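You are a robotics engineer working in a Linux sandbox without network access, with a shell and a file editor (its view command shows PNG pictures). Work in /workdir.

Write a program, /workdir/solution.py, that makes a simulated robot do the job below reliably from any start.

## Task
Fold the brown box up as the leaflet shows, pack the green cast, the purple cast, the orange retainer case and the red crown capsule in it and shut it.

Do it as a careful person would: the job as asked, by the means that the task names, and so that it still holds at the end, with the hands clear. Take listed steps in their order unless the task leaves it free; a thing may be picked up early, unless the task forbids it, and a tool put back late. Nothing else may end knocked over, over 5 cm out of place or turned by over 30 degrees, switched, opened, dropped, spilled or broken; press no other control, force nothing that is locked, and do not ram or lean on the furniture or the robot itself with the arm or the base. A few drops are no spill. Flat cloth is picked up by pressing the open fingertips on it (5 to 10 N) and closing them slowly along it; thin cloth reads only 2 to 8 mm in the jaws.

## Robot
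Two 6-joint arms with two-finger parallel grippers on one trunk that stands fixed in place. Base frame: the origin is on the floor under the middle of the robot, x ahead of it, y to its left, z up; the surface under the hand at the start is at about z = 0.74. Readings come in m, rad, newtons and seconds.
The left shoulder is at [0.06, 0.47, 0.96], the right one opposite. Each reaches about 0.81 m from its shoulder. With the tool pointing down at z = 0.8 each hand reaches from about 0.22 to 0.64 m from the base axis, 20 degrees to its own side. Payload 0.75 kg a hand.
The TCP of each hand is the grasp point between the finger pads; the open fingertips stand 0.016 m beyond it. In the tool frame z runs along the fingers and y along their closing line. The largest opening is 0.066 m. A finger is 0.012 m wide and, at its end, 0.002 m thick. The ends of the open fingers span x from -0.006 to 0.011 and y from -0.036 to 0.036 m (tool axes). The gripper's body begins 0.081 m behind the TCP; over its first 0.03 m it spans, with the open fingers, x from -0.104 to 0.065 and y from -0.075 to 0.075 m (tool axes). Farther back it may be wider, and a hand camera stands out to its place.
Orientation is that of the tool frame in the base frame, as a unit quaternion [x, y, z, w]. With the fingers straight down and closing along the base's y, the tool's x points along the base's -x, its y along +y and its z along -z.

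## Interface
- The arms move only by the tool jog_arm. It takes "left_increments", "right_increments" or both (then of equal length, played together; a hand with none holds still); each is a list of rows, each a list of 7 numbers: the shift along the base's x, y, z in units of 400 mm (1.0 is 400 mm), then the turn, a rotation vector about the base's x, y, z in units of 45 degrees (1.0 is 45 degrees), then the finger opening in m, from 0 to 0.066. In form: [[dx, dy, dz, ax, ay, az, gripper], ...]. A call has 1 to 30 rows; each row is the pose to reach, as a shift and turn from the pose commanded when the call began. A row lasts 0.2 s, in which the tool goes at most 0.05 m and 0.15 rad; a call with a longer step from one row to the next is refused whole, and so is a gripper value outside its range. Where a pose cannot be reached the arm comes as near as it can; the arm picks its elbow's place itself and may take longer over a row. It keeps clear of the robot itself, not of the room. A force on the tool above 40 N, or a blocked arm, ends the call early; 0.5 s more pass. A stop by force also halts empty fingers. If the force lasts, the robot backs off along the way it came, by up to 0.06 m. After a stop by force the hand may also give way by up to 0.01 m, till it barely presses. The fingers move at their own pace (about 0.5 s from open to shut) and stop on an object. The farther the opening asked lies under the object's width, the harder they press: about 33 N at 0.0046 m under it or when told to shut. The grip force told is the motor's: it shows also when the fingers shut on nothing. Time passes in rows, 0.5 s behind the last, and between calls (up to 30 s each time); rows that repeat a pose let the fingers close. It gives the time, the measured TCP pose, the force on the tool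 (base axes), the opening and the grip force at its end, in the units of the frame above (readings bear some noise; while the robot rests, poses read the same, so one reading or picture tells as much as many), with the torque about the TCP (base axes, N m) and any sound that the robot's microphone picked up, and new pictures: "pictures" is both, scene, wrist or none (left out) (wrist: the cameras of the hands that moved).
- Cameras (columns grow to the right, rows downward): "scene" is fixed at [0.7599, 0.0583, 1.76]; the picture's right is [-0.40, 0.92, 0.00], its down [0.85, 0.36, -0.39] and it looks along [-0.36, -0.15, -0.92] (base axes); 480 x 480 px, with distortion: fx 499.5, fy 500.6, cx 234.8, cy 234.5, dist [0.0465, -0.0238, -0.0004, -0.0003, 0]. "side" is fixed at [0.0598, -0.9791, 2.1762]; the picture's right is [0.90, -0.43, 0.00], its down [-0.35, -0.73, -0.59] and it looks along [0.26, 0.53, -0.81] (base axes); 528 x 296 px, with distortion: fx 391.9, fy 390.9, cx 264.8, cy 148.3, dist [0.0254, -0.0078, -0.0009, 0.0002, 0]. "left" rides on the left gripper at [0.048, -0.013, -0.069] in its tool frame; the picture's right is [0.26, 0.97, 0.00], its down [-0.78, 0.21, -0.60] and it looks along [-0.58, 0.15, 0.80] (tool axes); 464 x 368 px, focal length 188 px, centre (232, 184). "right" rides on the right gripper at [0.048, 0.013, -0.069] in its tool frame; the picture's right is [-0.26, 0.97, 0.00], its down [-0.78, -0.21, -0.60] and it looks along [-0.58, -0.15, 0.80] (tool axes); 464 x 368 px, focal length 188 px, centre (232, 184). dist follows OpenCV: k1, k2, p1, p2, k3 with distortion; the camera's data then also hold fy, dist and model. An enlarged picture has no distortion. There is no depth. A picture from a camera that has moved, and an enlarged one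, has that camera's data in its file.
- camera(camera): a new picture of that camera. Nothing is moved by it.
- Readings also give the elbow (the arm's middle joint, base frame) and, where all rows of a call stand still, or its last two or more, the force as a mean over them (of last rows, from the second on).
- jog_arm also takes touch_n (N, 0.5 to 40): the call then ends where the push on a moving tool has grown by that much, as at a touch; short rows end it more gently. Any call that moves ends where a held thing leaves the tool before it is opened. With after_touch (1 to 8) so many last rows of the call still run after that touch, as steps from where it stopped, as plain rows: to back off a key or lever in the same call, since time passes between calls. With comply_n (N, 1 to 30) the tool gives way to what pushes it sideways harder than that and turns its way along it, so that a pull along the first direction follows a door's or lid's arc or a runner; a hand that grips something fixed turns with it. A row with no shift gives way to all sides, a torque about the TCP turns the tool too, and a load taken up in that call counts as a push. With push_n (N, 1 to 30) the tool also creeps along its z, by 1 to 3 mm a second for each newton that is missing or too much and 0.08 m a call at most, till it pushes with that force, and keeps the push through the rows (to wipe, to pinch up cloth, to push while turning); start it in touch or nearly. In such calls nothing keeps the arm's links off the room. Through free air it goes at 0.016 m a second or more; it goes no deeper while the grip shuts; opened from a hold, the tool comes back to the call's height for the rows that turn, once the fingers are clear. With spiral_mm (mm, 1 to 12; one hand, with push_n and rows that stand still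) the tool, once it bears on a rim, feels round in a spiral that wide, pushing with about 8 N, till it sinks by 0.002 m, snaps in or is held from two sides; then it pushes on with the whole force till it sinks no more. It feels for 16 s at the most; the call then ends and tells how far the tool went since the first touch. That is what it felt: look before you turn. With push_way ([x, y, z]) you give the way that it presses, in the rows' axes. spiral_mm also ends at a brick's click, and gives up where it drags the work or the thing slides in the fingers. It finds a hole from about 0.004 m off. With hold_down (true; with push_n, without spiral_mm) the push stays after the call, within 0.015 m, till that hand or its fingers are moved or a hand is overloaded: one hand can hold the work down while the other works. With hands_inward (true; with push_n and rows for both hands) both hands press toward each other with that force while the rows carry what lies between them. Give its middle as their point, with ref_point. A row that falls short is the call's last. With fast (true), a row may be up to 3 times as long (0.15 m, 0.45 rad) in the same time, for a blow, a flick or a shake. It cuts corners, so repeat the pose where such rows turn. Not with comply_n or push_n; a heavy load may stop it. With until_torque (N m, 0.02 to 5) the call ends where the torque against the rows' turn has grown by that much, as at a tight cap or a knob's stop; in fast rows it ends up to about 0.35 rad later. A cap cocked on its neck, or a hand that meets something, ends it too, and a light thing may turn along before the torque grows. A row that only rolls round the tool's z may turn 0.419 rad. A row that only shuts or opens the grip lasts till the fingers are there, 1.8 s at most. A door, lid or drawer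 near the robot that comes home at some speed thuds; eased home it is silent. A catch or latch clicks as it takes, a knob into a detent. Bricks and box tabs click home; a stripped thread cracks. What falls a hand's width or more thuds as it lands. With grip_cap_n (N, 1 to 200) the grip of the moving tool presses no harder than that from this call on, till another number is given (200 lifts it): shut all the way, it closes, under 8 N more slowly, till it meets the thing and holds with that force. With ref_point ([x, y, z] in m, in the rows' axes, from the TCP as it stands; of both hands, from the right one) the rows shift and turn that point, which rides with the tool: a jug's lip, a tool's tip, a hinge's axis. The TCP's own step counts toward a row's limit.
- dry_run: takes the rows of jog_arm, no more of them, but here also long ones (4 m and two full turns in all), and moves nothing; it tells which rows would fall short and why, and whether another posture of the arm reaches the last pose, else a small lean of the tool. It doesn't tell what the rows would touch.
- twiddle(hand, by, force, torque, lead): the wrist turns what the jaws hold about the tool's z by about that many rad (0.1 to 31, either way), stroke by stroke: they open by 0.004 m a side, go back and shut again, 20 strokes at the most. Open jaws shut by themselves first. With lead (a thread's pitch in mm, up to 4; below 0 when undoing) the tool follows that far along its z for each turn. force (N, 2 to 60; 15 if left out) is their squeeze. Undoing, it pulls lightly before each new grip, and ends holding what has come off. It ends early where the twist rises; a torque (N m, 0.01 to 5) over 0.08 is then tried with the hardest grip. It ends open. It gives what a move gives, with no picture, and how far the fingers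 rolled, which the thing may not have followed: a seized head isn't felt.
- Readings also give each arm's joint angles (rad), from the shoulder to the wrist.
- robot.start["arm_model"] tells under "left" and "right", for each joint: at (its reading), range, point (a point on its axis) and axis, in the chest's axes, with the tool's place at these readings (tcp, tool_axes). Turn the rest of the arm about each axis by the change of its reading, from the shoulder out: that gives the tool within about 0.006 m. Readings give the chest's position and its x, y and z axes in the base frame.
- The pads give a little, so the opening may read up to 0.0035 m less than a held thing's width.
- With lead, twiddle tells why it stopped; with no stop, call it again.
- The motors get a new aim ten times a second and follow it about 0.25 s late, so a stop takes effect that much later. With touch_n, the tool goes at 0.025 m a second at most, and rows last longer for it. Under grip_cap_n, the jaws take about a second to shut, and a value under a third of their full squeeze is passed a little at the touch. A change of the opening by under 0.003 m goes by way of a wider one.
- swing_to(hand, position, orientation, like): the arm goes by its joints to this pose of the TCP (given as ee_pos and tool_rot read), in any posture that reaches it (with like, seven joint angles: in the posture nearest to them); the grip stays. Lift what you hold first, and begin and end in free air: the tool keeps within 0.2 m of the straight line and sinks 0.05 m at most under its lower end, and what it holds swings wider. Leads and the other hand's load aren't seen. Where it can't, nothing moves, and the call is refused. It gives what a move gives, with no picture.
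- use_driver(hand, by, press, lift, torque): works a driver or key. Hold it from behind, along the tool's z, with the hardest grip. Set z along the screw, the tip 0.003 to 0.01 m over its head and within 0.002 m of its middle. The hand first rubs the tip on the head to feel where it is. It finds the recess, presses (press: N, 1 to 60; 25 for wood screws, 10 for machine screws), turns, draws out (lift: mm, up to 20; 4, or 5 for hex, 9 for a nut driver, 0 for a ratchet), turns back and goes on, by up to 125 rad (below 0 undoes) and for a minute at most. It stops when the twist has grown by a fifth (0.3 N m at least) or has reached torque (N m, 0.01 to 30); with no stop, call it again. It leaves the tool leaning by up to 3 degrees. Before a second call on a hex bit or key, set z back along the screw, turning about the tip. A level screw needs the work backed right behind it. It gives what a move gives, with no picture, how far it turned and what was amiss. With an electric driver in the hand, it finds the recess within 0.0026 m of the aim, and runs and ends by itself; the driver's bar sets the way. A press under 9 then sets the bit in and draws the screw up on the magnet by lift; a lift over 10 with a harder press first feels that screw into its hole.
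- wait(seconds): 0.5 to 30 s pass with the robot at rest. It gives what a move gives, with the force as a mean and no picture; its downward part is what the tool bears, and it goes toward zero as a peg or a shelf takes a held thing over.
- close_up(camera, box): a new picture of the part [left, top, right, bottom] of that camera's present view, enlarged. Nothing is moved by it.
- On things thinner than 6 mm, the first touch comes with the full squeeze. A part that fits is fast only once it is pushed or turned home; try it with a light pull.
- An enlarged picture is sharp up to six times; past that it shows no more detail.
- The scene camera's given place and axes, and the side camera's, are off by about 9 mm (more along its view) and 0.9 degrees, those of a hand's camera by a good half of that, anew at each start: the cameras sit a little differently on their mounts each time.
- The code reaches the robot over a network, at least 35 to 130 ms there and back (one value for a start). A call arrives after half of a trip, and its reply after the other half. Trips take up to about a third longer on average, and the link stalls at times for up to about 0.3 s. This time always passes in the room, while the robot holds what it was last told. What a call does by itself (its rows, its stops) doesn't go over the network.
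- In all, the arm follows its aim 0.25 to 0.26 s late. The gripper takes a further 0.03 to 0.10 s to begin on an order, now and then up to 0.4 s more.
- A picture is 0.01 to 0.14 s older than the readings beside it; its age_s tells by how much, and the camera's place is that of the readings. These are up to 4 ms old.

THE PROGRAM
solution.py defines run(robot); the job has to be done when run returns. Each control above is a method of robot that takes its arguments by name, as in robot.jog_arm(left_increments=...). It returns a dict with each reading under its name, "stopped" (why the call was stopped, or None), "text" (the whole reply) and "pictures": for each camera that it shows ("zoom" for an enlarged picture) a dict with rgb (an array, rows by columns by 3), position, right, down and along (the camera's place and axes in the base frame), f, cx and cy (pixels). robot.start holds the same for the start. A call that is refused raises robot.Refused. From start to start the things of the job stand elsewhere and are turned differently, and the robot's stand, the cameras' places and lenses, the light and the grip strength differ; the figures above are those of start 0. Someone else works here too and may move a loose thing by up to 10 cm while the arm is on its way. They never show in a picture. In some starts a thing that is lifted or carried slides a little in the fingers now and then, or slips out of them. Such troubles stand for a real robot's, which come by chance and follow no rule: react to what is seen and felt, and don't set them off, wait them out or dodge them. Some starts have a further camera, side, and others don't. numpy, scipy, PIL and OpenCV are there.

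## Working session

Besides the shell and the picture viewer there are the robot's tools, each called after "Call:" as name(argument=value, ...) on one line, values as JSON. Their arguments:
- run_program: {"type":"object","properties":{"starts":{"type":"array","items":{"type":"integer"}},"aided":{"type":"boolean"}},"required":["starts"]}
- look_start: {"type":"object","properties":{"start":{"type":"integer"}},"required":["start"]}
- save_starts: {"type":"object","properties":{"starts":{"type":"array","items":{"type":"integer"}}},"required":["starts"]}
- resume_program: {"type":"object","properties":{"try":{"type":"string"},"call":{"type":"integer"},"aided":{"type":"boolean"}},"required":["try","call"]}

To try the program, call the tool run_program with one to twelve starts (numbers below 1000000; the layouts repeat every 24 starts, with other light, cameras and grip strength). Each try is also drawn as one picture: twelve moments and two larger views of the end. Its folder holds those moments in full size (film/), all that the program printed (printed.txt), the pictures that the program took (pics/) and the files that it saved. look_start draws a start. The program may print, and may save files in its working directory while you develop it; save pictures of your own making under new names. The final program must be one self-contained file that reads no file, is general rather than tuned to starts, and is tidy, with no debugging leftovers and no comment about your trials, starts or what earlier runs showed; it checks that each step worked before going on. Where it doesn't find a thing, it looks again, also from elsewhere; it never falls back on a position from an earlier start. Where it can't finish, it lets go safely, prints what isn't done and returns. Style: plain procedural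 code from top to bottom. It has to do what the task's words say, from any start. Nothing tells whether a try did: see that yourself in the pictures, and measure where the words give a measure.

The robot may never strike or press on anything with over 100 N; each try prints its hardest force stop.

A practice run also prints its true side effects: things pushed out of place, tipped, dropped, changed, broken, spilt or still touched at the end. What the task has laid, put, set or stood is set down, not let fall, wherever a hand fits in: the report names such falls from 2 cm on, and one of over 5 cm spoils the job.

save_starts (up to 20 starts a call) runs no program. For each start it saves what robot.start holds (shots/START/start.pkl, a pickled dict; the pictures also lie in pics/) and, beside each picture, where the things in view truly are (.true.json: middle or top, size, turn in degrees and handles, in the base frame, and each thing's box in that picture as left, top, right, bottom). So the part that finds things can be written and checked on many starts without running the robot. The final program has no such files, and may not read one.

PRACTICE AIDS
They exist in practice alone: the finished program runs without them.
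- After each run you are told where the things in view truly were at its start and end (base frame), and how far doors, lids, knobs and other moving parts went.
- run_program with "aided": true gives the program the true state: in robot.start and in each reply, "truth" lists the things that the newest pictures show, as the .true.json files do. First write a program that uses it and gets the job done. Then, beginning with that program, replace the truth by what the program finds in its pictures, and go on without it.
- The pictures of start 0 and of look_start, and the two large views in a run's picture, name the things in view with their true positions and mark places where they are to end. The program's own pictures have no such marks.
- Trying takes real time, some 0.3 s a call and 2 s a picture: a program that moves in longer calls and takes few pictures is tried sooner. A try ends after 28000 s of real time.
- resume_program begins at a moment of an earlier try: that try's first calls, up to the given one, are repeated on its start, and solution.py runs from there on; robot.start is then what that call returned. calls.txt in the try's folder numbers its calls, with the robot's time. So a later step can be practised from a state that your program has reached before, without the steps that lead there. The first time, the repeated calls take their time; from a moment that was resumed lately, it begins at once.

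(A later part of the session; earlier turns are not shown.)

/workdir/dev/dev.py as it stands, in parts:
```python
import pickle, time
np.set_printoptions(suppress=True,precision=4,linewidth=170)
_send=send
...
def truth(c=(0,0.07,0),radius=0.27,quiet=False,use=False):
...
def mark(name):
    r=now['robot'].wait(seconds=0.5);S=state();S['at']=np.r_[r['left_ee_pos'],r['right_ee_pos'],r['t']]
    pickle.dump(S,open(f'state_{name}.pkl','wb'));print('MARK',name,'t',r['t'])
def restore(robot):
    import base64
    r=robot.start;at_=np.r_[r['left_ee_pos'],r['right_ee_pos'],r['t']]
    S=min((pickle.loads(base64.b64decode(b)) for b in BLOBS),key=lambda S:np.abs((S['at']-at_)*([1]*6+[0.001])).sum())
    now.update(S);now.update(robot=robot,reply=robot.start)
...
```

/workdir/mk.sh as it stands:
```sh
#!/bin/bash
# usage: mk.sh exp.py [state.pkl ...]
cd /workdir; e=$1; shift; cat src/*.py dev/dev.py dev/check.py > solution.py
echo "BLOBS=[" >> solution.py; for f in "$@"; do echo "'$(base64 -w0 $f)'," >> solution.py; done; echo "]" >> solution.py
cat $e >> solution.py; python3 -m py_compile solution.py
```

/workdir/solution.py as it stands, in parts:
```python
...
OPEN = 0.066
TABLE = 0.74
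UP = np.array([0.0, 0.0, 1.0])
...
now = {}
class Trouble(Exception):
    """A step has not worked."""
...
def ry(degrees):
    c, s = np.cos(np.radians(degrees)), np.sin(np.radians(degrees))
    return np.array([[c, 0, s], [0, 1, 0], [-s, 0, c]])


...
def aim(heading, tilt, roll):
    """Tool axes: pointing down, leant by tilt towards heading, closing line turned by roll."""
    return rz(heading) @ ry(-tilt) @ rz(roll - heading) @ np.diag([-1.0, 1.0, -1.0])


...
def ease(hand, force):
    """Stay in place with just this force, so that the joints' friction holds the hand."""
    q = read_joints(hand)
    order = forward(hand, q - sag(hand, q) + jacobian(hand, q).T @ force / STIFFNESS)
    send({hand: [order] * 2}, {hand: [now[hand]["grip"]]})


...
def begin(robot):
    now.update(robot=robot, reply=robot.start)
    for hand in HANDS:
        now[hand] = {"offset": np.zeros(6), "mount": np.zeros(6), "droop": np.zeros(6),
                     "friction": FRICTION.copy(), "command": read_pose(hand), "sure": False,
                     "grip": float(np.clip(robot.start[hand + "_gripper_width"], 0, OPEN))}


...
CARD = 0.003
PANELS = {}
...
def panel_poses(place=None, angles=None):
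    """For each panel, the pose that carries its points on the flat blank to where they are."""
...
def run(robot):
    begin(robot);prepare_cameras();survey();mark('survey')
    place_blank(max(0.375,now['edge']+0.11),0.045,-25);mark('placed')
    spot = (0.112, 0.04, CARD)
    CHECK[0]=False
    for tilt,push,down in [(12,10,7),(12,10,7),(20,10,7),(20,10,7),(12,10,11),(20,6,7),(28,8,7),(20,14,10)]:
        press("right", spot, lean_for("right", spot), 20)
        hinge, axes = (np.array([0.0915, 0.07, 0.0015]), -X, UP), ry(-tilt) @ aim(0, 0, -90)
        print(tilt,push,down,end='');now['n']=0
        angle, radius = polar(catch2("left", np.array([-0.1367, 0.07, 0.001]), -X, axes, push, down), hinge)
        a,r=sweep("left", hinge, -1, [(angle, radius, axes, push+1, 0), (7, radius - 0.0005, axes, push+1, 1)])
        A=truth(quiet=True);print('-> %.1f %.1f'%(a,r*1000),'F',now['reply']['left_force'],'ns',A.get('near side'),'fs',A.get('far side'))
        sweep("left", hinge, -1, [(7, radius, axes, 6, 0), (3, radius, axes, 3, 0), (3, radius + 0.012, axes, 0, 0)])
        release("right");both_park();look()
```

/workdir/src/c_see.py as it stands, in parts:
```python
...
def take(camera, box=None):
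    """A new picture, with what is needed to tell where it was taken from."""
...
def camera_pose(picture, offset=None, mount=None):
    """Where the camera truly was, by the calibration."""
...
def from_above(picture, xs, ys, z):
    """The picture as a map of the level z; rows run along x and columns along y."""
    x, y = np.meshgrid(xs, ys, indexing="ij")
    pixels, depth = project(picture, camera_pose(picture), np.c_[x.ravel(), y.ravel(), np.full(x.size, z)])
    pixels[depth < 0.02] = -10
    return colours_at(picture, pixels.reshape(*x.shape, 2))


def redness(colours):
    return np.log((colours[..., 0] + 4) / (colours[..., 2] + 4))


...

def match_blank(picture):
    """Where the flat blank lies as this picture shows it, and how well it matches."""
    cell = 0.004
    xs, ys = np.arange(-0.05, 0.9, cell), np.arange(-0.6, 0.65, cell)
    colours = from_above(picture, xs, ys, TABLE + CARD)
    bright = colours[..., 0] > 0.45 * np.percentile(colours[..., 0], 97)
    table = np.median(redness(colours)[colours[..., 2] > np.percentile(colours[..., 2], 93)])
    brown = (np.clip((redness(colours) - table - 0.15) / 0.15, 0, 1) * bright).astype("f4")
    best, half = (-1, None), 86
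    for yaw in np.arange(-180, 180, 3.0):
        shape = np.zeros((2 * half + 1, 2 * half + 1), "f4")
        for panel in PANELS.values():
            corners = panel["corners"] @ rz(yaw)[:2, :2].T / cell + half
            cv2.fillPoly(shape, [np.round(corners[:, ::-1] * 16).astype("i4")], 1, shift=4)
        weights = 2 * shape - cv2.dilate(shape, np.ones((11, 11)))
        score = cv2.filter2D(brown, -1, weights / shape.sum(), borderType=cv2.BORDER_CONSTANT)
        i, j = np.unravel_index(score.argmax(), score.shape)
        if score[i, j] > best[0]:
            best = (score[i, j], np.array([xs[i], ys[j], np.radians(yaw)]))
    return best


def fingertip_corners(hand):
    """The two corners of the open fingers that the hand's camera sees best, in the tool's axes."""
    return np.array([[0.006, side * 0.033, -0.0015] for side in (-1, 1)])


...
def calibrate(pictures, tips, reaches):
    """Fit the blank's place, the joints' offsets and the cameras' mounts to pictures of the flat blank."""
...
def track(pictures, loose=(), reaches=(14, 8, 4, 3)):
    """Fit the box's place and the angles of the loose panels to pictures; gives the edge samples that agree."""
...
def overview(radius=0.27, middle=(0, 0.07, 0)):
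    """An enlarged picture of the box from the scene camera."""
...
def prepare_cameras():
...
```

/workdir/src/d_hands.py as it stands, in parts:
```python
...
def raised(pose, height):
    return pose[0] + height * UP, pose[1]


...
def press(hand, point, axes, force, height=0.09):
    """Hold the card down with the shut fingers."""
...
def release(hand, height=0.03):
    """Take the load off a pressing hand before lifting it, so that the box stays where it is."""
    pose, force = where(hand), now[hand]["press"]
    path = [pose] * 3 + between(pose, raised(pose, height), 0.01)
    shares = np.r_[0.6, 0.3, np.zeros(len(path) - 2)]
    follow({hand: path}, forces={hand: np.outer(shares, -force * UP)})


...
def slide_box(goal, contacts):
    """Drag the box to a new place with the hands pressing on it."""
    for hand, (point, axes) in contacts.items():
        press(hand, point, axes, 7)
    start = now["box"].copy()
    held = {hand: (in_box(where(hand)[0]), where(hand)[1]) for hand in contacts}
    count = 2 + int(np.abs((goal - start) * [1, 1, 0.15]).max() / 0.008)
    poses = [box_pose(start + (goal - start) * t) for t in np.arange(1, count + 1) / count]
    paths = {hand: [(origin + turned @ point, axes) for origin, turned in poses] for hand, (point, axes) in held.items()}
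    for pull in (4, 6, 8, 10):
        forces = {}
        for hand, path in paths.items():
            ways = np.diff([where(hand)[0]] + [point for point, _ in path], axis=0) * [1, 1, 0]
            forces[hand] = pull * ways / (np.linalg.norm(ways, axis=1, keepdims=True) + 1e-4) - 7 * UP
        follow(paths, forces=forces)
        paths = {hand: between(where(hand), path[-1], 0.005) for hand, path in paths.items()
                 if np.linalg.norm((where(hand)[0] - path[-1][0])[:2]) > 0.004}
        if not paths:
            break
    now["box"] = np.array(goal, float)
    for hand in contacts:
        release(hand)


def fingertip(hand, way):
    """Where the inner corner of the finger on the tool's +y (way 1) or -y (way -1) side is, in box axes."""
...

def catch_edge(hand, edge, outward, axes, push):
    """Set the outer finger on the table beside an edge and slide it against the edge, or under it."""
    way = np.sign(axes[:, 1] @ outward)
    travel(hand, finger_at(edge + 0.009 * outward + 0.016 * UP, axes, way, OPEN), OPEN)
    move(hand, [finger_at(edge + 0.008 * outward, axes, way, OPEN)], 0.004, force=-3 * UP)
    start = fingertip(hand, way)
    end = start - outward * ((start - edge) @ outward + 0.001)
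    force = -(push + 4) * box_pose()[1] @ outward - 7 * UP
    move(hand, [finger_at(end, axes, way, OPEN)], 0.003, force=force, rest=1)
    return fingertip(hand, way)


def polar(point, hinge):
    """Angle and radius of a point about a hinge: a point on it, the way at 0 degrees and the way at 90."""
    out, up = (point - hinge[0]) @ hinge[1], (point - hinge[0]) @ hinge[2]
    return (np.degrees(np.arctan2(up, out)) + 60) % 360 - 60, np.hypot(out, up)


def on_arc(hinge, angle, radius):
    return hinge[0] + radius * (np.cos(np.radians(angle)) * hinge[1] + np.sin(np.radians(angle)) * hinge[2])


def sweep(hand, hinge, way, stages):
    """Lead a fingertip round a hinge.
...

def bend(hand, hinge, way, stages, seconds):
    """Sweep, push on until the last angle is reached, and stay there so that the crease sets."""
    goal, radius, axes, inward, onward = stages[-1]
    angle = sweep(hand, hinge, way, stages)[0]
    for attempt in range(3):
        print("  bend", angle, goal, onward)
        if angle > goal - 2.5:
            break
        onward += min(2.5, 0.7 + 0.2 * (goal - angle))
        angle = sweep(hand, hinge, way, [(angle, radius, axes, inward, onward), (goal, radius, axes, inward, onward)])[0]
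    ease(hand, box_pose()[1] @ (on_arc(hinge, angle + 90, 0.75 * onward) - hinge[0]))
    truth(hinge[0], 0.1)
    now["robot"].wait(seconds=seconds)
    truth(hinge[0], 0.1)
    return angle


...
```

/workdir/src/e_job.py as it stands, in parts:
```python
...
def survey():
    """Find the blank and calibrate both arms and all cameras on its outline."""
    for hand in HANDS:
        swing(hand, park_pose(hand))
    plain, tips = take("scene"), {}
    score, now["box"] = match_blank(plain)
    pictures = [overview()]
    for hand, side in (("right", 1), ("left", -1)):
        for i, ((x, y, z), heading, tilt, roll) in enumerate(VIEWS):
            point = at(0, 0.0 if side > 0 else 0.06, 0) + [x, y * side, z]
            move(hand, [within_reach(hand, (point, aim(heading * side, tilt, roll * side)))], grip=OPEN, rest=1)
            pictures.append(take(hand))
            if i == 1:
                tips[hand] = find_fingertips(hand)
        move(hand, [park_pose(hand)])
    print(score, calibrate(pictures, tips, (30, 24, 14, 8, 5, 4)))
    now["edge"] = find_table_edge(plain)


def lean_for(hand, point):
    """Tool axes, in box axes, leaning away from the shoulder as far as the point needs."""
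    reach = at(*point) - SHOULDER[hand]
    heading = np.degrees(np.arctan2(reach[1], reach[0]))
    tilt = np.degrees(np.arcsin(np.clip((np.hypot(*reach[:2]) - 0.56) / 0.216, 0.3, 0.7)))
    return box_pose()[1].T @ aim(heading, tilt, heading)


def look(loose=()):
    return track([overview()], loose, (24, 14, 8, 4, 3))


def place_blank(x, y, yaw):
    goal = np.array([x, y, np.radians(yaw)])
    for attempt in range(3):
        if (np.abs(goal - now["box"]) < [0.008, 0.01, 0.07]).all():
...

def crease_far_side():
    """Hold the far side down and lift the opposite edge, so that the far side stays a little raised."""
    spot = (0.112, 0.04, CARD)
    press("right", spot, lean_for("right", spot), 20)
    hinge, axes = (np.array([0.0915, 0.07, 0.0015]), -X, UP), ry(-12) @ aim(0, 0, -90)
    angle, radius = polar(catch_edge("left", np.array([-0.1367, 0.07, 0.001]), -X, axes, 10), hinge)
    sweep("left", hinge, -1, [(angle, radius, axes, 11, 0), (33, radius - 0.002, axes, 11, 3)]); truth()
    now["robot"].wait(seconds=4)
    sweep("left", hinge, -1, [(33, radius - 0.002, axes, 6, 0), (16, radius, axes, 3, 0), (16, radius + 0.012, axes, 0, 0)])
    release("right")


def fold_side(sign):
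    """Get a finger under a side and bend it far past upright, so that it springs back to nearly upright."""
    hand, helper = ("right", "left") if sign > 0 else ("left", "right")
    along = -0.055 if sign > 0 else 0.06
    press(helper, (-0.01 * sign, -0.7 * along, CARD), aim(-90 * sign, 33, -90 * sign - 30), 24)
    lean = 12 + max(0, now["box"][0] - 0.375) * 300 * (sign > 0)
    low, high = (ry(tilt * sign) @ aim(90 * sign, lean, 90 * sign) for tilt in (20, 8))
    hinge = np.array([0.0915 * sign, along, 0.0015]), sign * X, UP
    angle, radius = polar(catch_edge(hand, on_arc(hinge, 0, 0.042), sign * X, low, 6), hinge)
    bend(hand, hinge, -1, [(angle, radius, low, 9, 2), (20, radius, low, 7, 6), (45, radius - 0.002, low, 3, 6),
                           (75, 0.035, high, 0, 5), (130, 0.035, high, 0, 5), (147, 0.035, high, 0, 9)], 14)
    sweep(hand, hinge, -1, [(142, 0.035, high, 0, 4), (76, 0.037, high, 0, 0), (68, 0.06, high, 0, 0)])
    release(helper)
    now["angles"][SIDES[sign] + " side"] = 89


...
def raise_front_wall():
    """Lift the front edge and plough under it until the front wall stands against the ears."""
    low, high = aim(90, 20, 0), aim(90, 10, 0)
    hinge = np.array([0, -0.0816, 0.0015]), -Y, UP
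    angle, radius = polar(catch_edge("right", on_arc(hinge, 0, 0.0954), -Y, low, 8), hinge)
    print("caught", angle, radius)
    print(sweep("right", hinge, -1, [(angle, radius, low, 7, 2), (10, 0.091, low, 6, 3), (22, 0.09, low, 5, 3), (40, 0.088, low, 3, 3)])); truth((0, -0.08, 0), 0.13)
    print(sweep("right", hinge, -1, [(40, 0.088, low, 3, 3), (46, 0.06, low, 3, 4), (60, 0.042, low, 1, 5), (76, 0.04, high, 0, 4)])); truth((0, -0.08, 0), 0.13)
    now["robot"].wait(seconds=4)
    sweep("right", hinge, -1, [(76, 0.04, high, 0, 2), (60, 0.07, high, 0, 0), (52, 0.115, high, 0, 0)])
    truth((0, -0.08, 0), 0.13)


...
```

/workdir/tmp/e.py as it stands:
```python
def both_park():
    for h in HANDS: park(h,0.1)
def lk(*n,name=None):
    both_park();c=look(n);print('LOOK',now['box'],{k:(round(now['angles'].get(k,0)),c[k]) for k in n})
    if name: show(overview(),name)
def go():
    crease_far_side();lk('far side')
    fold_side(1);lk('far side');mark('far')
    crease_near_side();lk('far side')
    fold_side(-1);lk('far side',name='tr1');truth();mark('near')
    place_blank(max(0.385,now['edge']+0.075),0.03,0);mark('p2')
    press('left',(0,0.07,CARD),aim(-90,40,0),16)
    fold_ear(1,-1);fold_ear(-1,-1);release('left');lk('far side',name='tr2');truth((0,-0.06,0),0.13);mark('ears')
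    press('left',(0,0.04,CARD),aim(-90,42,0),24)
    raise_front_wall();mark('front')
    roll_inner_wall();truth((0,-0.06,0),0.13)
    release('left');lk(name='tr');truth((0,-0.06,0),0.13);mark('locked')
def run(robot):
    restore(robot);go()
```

View /workdir/tmp/a.png

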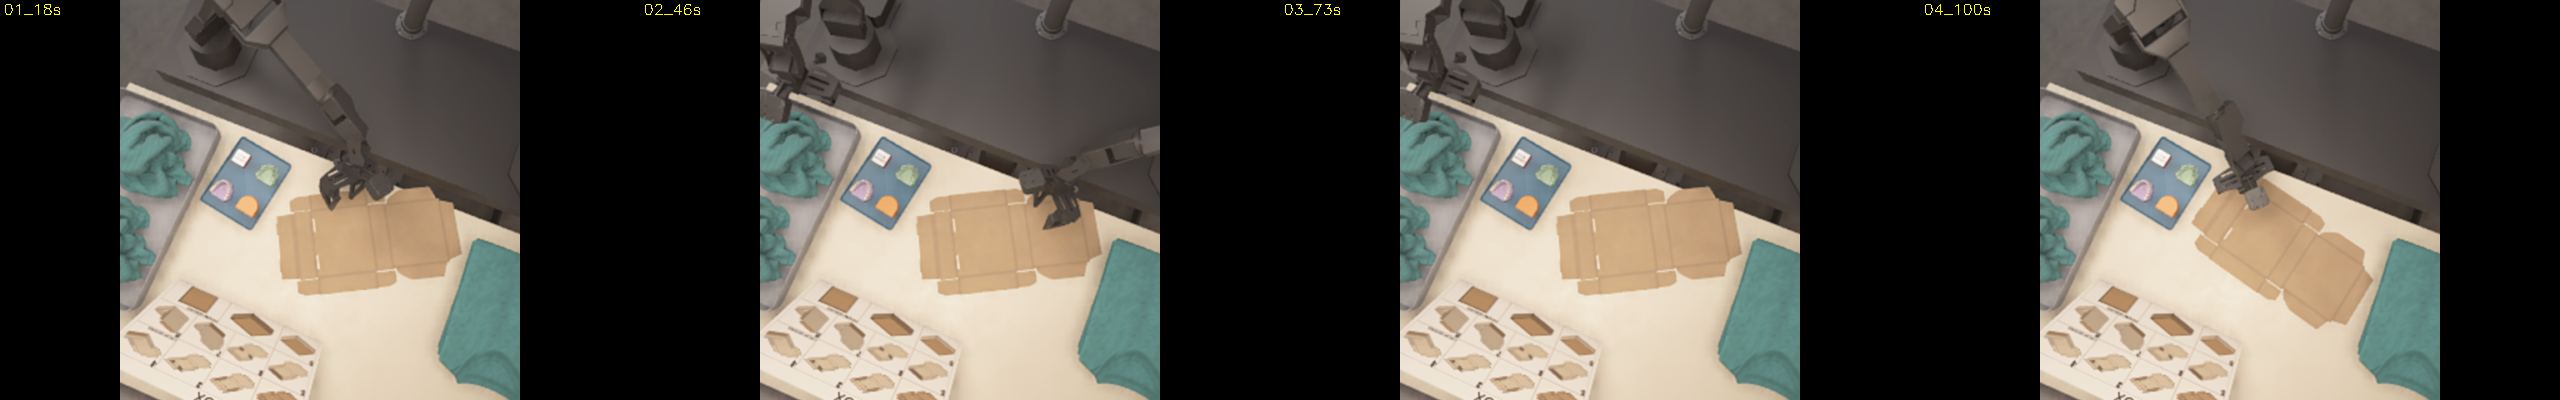

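```bash
cd /workdir && python3 - <<'E'
s=open('src/c_see.py').read()
i=s.index('def match_blank(');j=s.index('def fingertip_corners(')
s=s[:i]+'''def match_box(picture, guess, span):
    """Search the table for the box's outline, turned by up to span degrees from a guess; gives match and place."""
    cell, eye = 0.004, camera_pose(picture)[0]
    xs, ys = np.arange(-0.05, 0.9, cell), np.arange(-0.6, 0.65, cell)
    colours = from_above(picture, xs, ys, TABLE)
    bright = colours[..., 0] > 0.3 * np.percentile(colours[..., 0], 97)
    table = np.median(redness(colours)[colours[..., 2] > np.percentile(colours[..., 2], 93)])
    brown = (np.clip((redness(colours) - table - 0.15) / 0.15, 0, 1) * bright).astype("f4")
    best, half = (-1, None), 90
    for yaw in guess[2] + np.radians(np.arange(-span, span + 1, 3.0)):
        shape = np.zeros((2 * half + 1, 2 * half + 1), "f4")
        for name, (origin, axes) in panel_poses((*guess[:2], yaw)).items():
            corners = PANELS[name]["corners"] @ axes[:, :2].T + origin
            corners += (corners - eye) * (corners[:, 2:] - TABLE) / (eye[2] - corners[:, 2:])
            corners = (corners[:, :2] - guess[:2]) / cell + half
            cv2.fillPoly(shape, [np.round(corners[:, ::-1] * 16).astype("i4")], 1, shift=4)
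        weights = 2 * shape - cv2.dilate(shape, np.ones((11, 11)))
        score = cv2.filter2D(brown, -1, weights / shape.sum(), borderType=cv2.BORDER_CONSTANT)
        i, j = np.unravel_index(score.argmax(), score.shape)
        if score[i, j] > best[0]:
            best = (score[i, j], np.array([xs[i], ys[j], yaw]))
    return best


'''+s[j:]
open('src/c_see.py','w').write(s)

s=open('src/e_job.py').read()
s=s.replace('score, now["box"] = match_blank(plain)','score, now["box"] = match_box(plain, np.array([0.4, 0, 0]), 180)')
s=s.replace('''def look(loose=()):
    return track([overview()], loose, (24, 14, 8, 4, 3))
''','''def look(loose=()):
    score, place = match_box(take("scene"), now["box"], 45)
    if (np.abs(place - now["box"]) > [0.012, 0.012, 0.07]).any():
        print("refound", score, place, now["box"])
        now["box"] = place
    return track([overview()], loose, (24, 14, 8, 4, 3))
''')
i=s.index('def crease_far_side(');j=s.index('def fold_side(')
s=s[:i]+'''def crease_far_side():
    """Hold the far side down and lift the opposite edge, so that the far side stays a little raised."""
    spot = (0.112, 0.04, CARD)
    press("right", spot, lean_for("right", spot), 20)
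    hinge, axes = (np.array([0.0915, 0.066, 0.0015]), -X, UP), ry(-12) @ aim(0, 0, -90)
    angle, radius = hook_edge("left", hinge, 0.2282, axes, 7)
    print(sweep("left", hinge, -1, [(angle, radius, axes, 6.5, 1), (33, radius - 0.001, axes, 6.5, 3)])); truth()
    now["robot"].wait(seconds=4)
    sweep("left", hinge, -1, [(33, radius - 0.001, axes, 5, 0), (16, radius, axes, 3, 0), (16, radius + 0.012, axes, 0, 0)])
    release("right")


'''+s[j:]
s=s.replace('''    angle, radius = polar(catch_edge("right", on_arc(hinge, 0, 0.0954), -Y, low, 8), hinge)
    print("caught", angle, radius)
''','''    angle, radius = hook_edge("right", hinge, 0.0954, low, 12)
''').replace("[(angle, radius, low, 7, 2), (10, 0.091, low, 6, 3), (22, 0.09, low, 5, 3), (40, 0.088, low, 3, 3)]","[(angle, radius, low, 6, 2), (22, 0.091, low, 5, 3), (40, 0.089, low, 3, 3)]").replace("[(40, 0.088, low, 3, 3), (46","[(40, 0.089, low, 3, 3), (46")
open('src/e_job.py','w').write(s)

s=open('src/d_hands.py').read()
s=s.replace('''def bend(hand''','''def hook_edge(hand, hinge, radius, axes, goal):
    """Lift an edge that lies on the table by the friction of a fingertip; gives the tip's angle and radius."""
    way = np.sign(axes[:, 1] @ hinge[1])
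    for attempt, push in enumerate((6, 5, 7, 4, 6)):
        edge = on_arc(hinge, 0, radius)
        angle, start = polar(catch_edge(hand, edge, hinge[1], axes, push, 0.03 if attempt else 0.09), hinge)
        angle, end = sweep(hand, hinge, way, [(angle, start, axes, push, 0), (goal, start, axes, push + 0.5, 1.5)])
        print("  hook", push, angle, start - radius, end - radius)
        if abs(start - radius) < 0.006 and end > start - 0.0035:
            return angle, end
    raise Trouble("the fingertip does not hold the card's edge")


def bend(hand''')
s=s.replace("def catch_edge(hand, edge, outward, axes, push):","def catch_edge(hand, edge, outward, axes, push, height=0.09):").replace("axes, way, OPEN), OPEN)","axes, way, OPEN), OPEN, height)")
s=s.replace("press(hand, point, axes, 7)","press(hand, point, axes, 11)").replace("for pull in (4, 6, 8, 10):","for pull in (5, 7, 9, 11):").replace("+ 1e-4) - 7 * UP","+ 1e-4) - 11 * UP")
s=s.replace('''    now["box"] = np.array(goal, float)
    for hand in contacts:
''','''    now["box"] = np.array(goal, float)
    for hand in contacts:
        ease(hand, -8 * UP)
        now[hand]["press"] = 8
    for hand in contacts:
''')
open('src/d_hands.py','w').write(s)
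s=open('tmp/e.py').read()
s=s.replace("restore(robot);go()","begin(robot);prepare_cameras();survey();mark('survey')\n    place_blank(max(0.375,now['edge']+0.11),0.045,-25);mark('placed');go()")
open('tmp/e.py','w').write(s)
s=open('src/e_job.py').read()
s=s.replace("print(score, calibrate(pictures, tips, (30, 24, 14, 8, 5, 4)))","print(score, np.array(calibrate(pictures, tips, (30, 24, 14, 8, 5, 4))))")
open('src/e_job.py','w').write(s)
s=open('dev/dev.py').read()
s=s.replace("np.set_printoptions(suppress=True,precision=4,linewidth=170)","np.set_printoptions(suppress=True,precision=4,linewidth=170,legacy='1.25')")
open('dev/dev.py','w').write(s)
E
cat >> tmp/e.py <<'E'
E
cat > dev/tail.py <<'E'
_run=run
def run(robot):
    import sys,builtins
    log=open('log.txt','w');_p=builtins.print
    def p(*a,**k):
        a=[np.round(x,4) if isinstance(x,(float,tuple)) and not isinstance(x,str) and all(isinstance(y,float) for y in (x if isinstance(x,tuple) else [x])) else x for x in a]
        _p(*a,file=log,**k);log.flush()
    globals()['print']=p
    try: _run(robot)
    except Trouble as e: _p('TROUBLE',e);p('TROUBLE',e)
E
sed -i 's/cat $e >> solution.py;/cat $e dev/tail.py >> solution.py;/' mk.sh
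./mk.sh tmp/e.py && python3 - <<'E'
import sys,pickle,time,json,numpy as np
sys.path.insert(0,'/workdir')
import solution as s
class Rb: start=pickle.load(open('/workdir/shots/21/start.pkl','rb'))
s.begin(Rb);s.prepare_cameras()
p=s.now['scene']['picture'];p['smooth']=s.cv2.GaussianBlur(p['rgb'].astype('f4'),(0,0),0.7)
t=time.time();print(s.match_box(p,np.array([0.4,0,0]),180),time.time()-t)
E
```

```text
(0.92449373, array([0.394 , 0.044 , 0.4712])) 2.8454771041870117
sed: -e expression #1, char 37: unknown option to 's'
```

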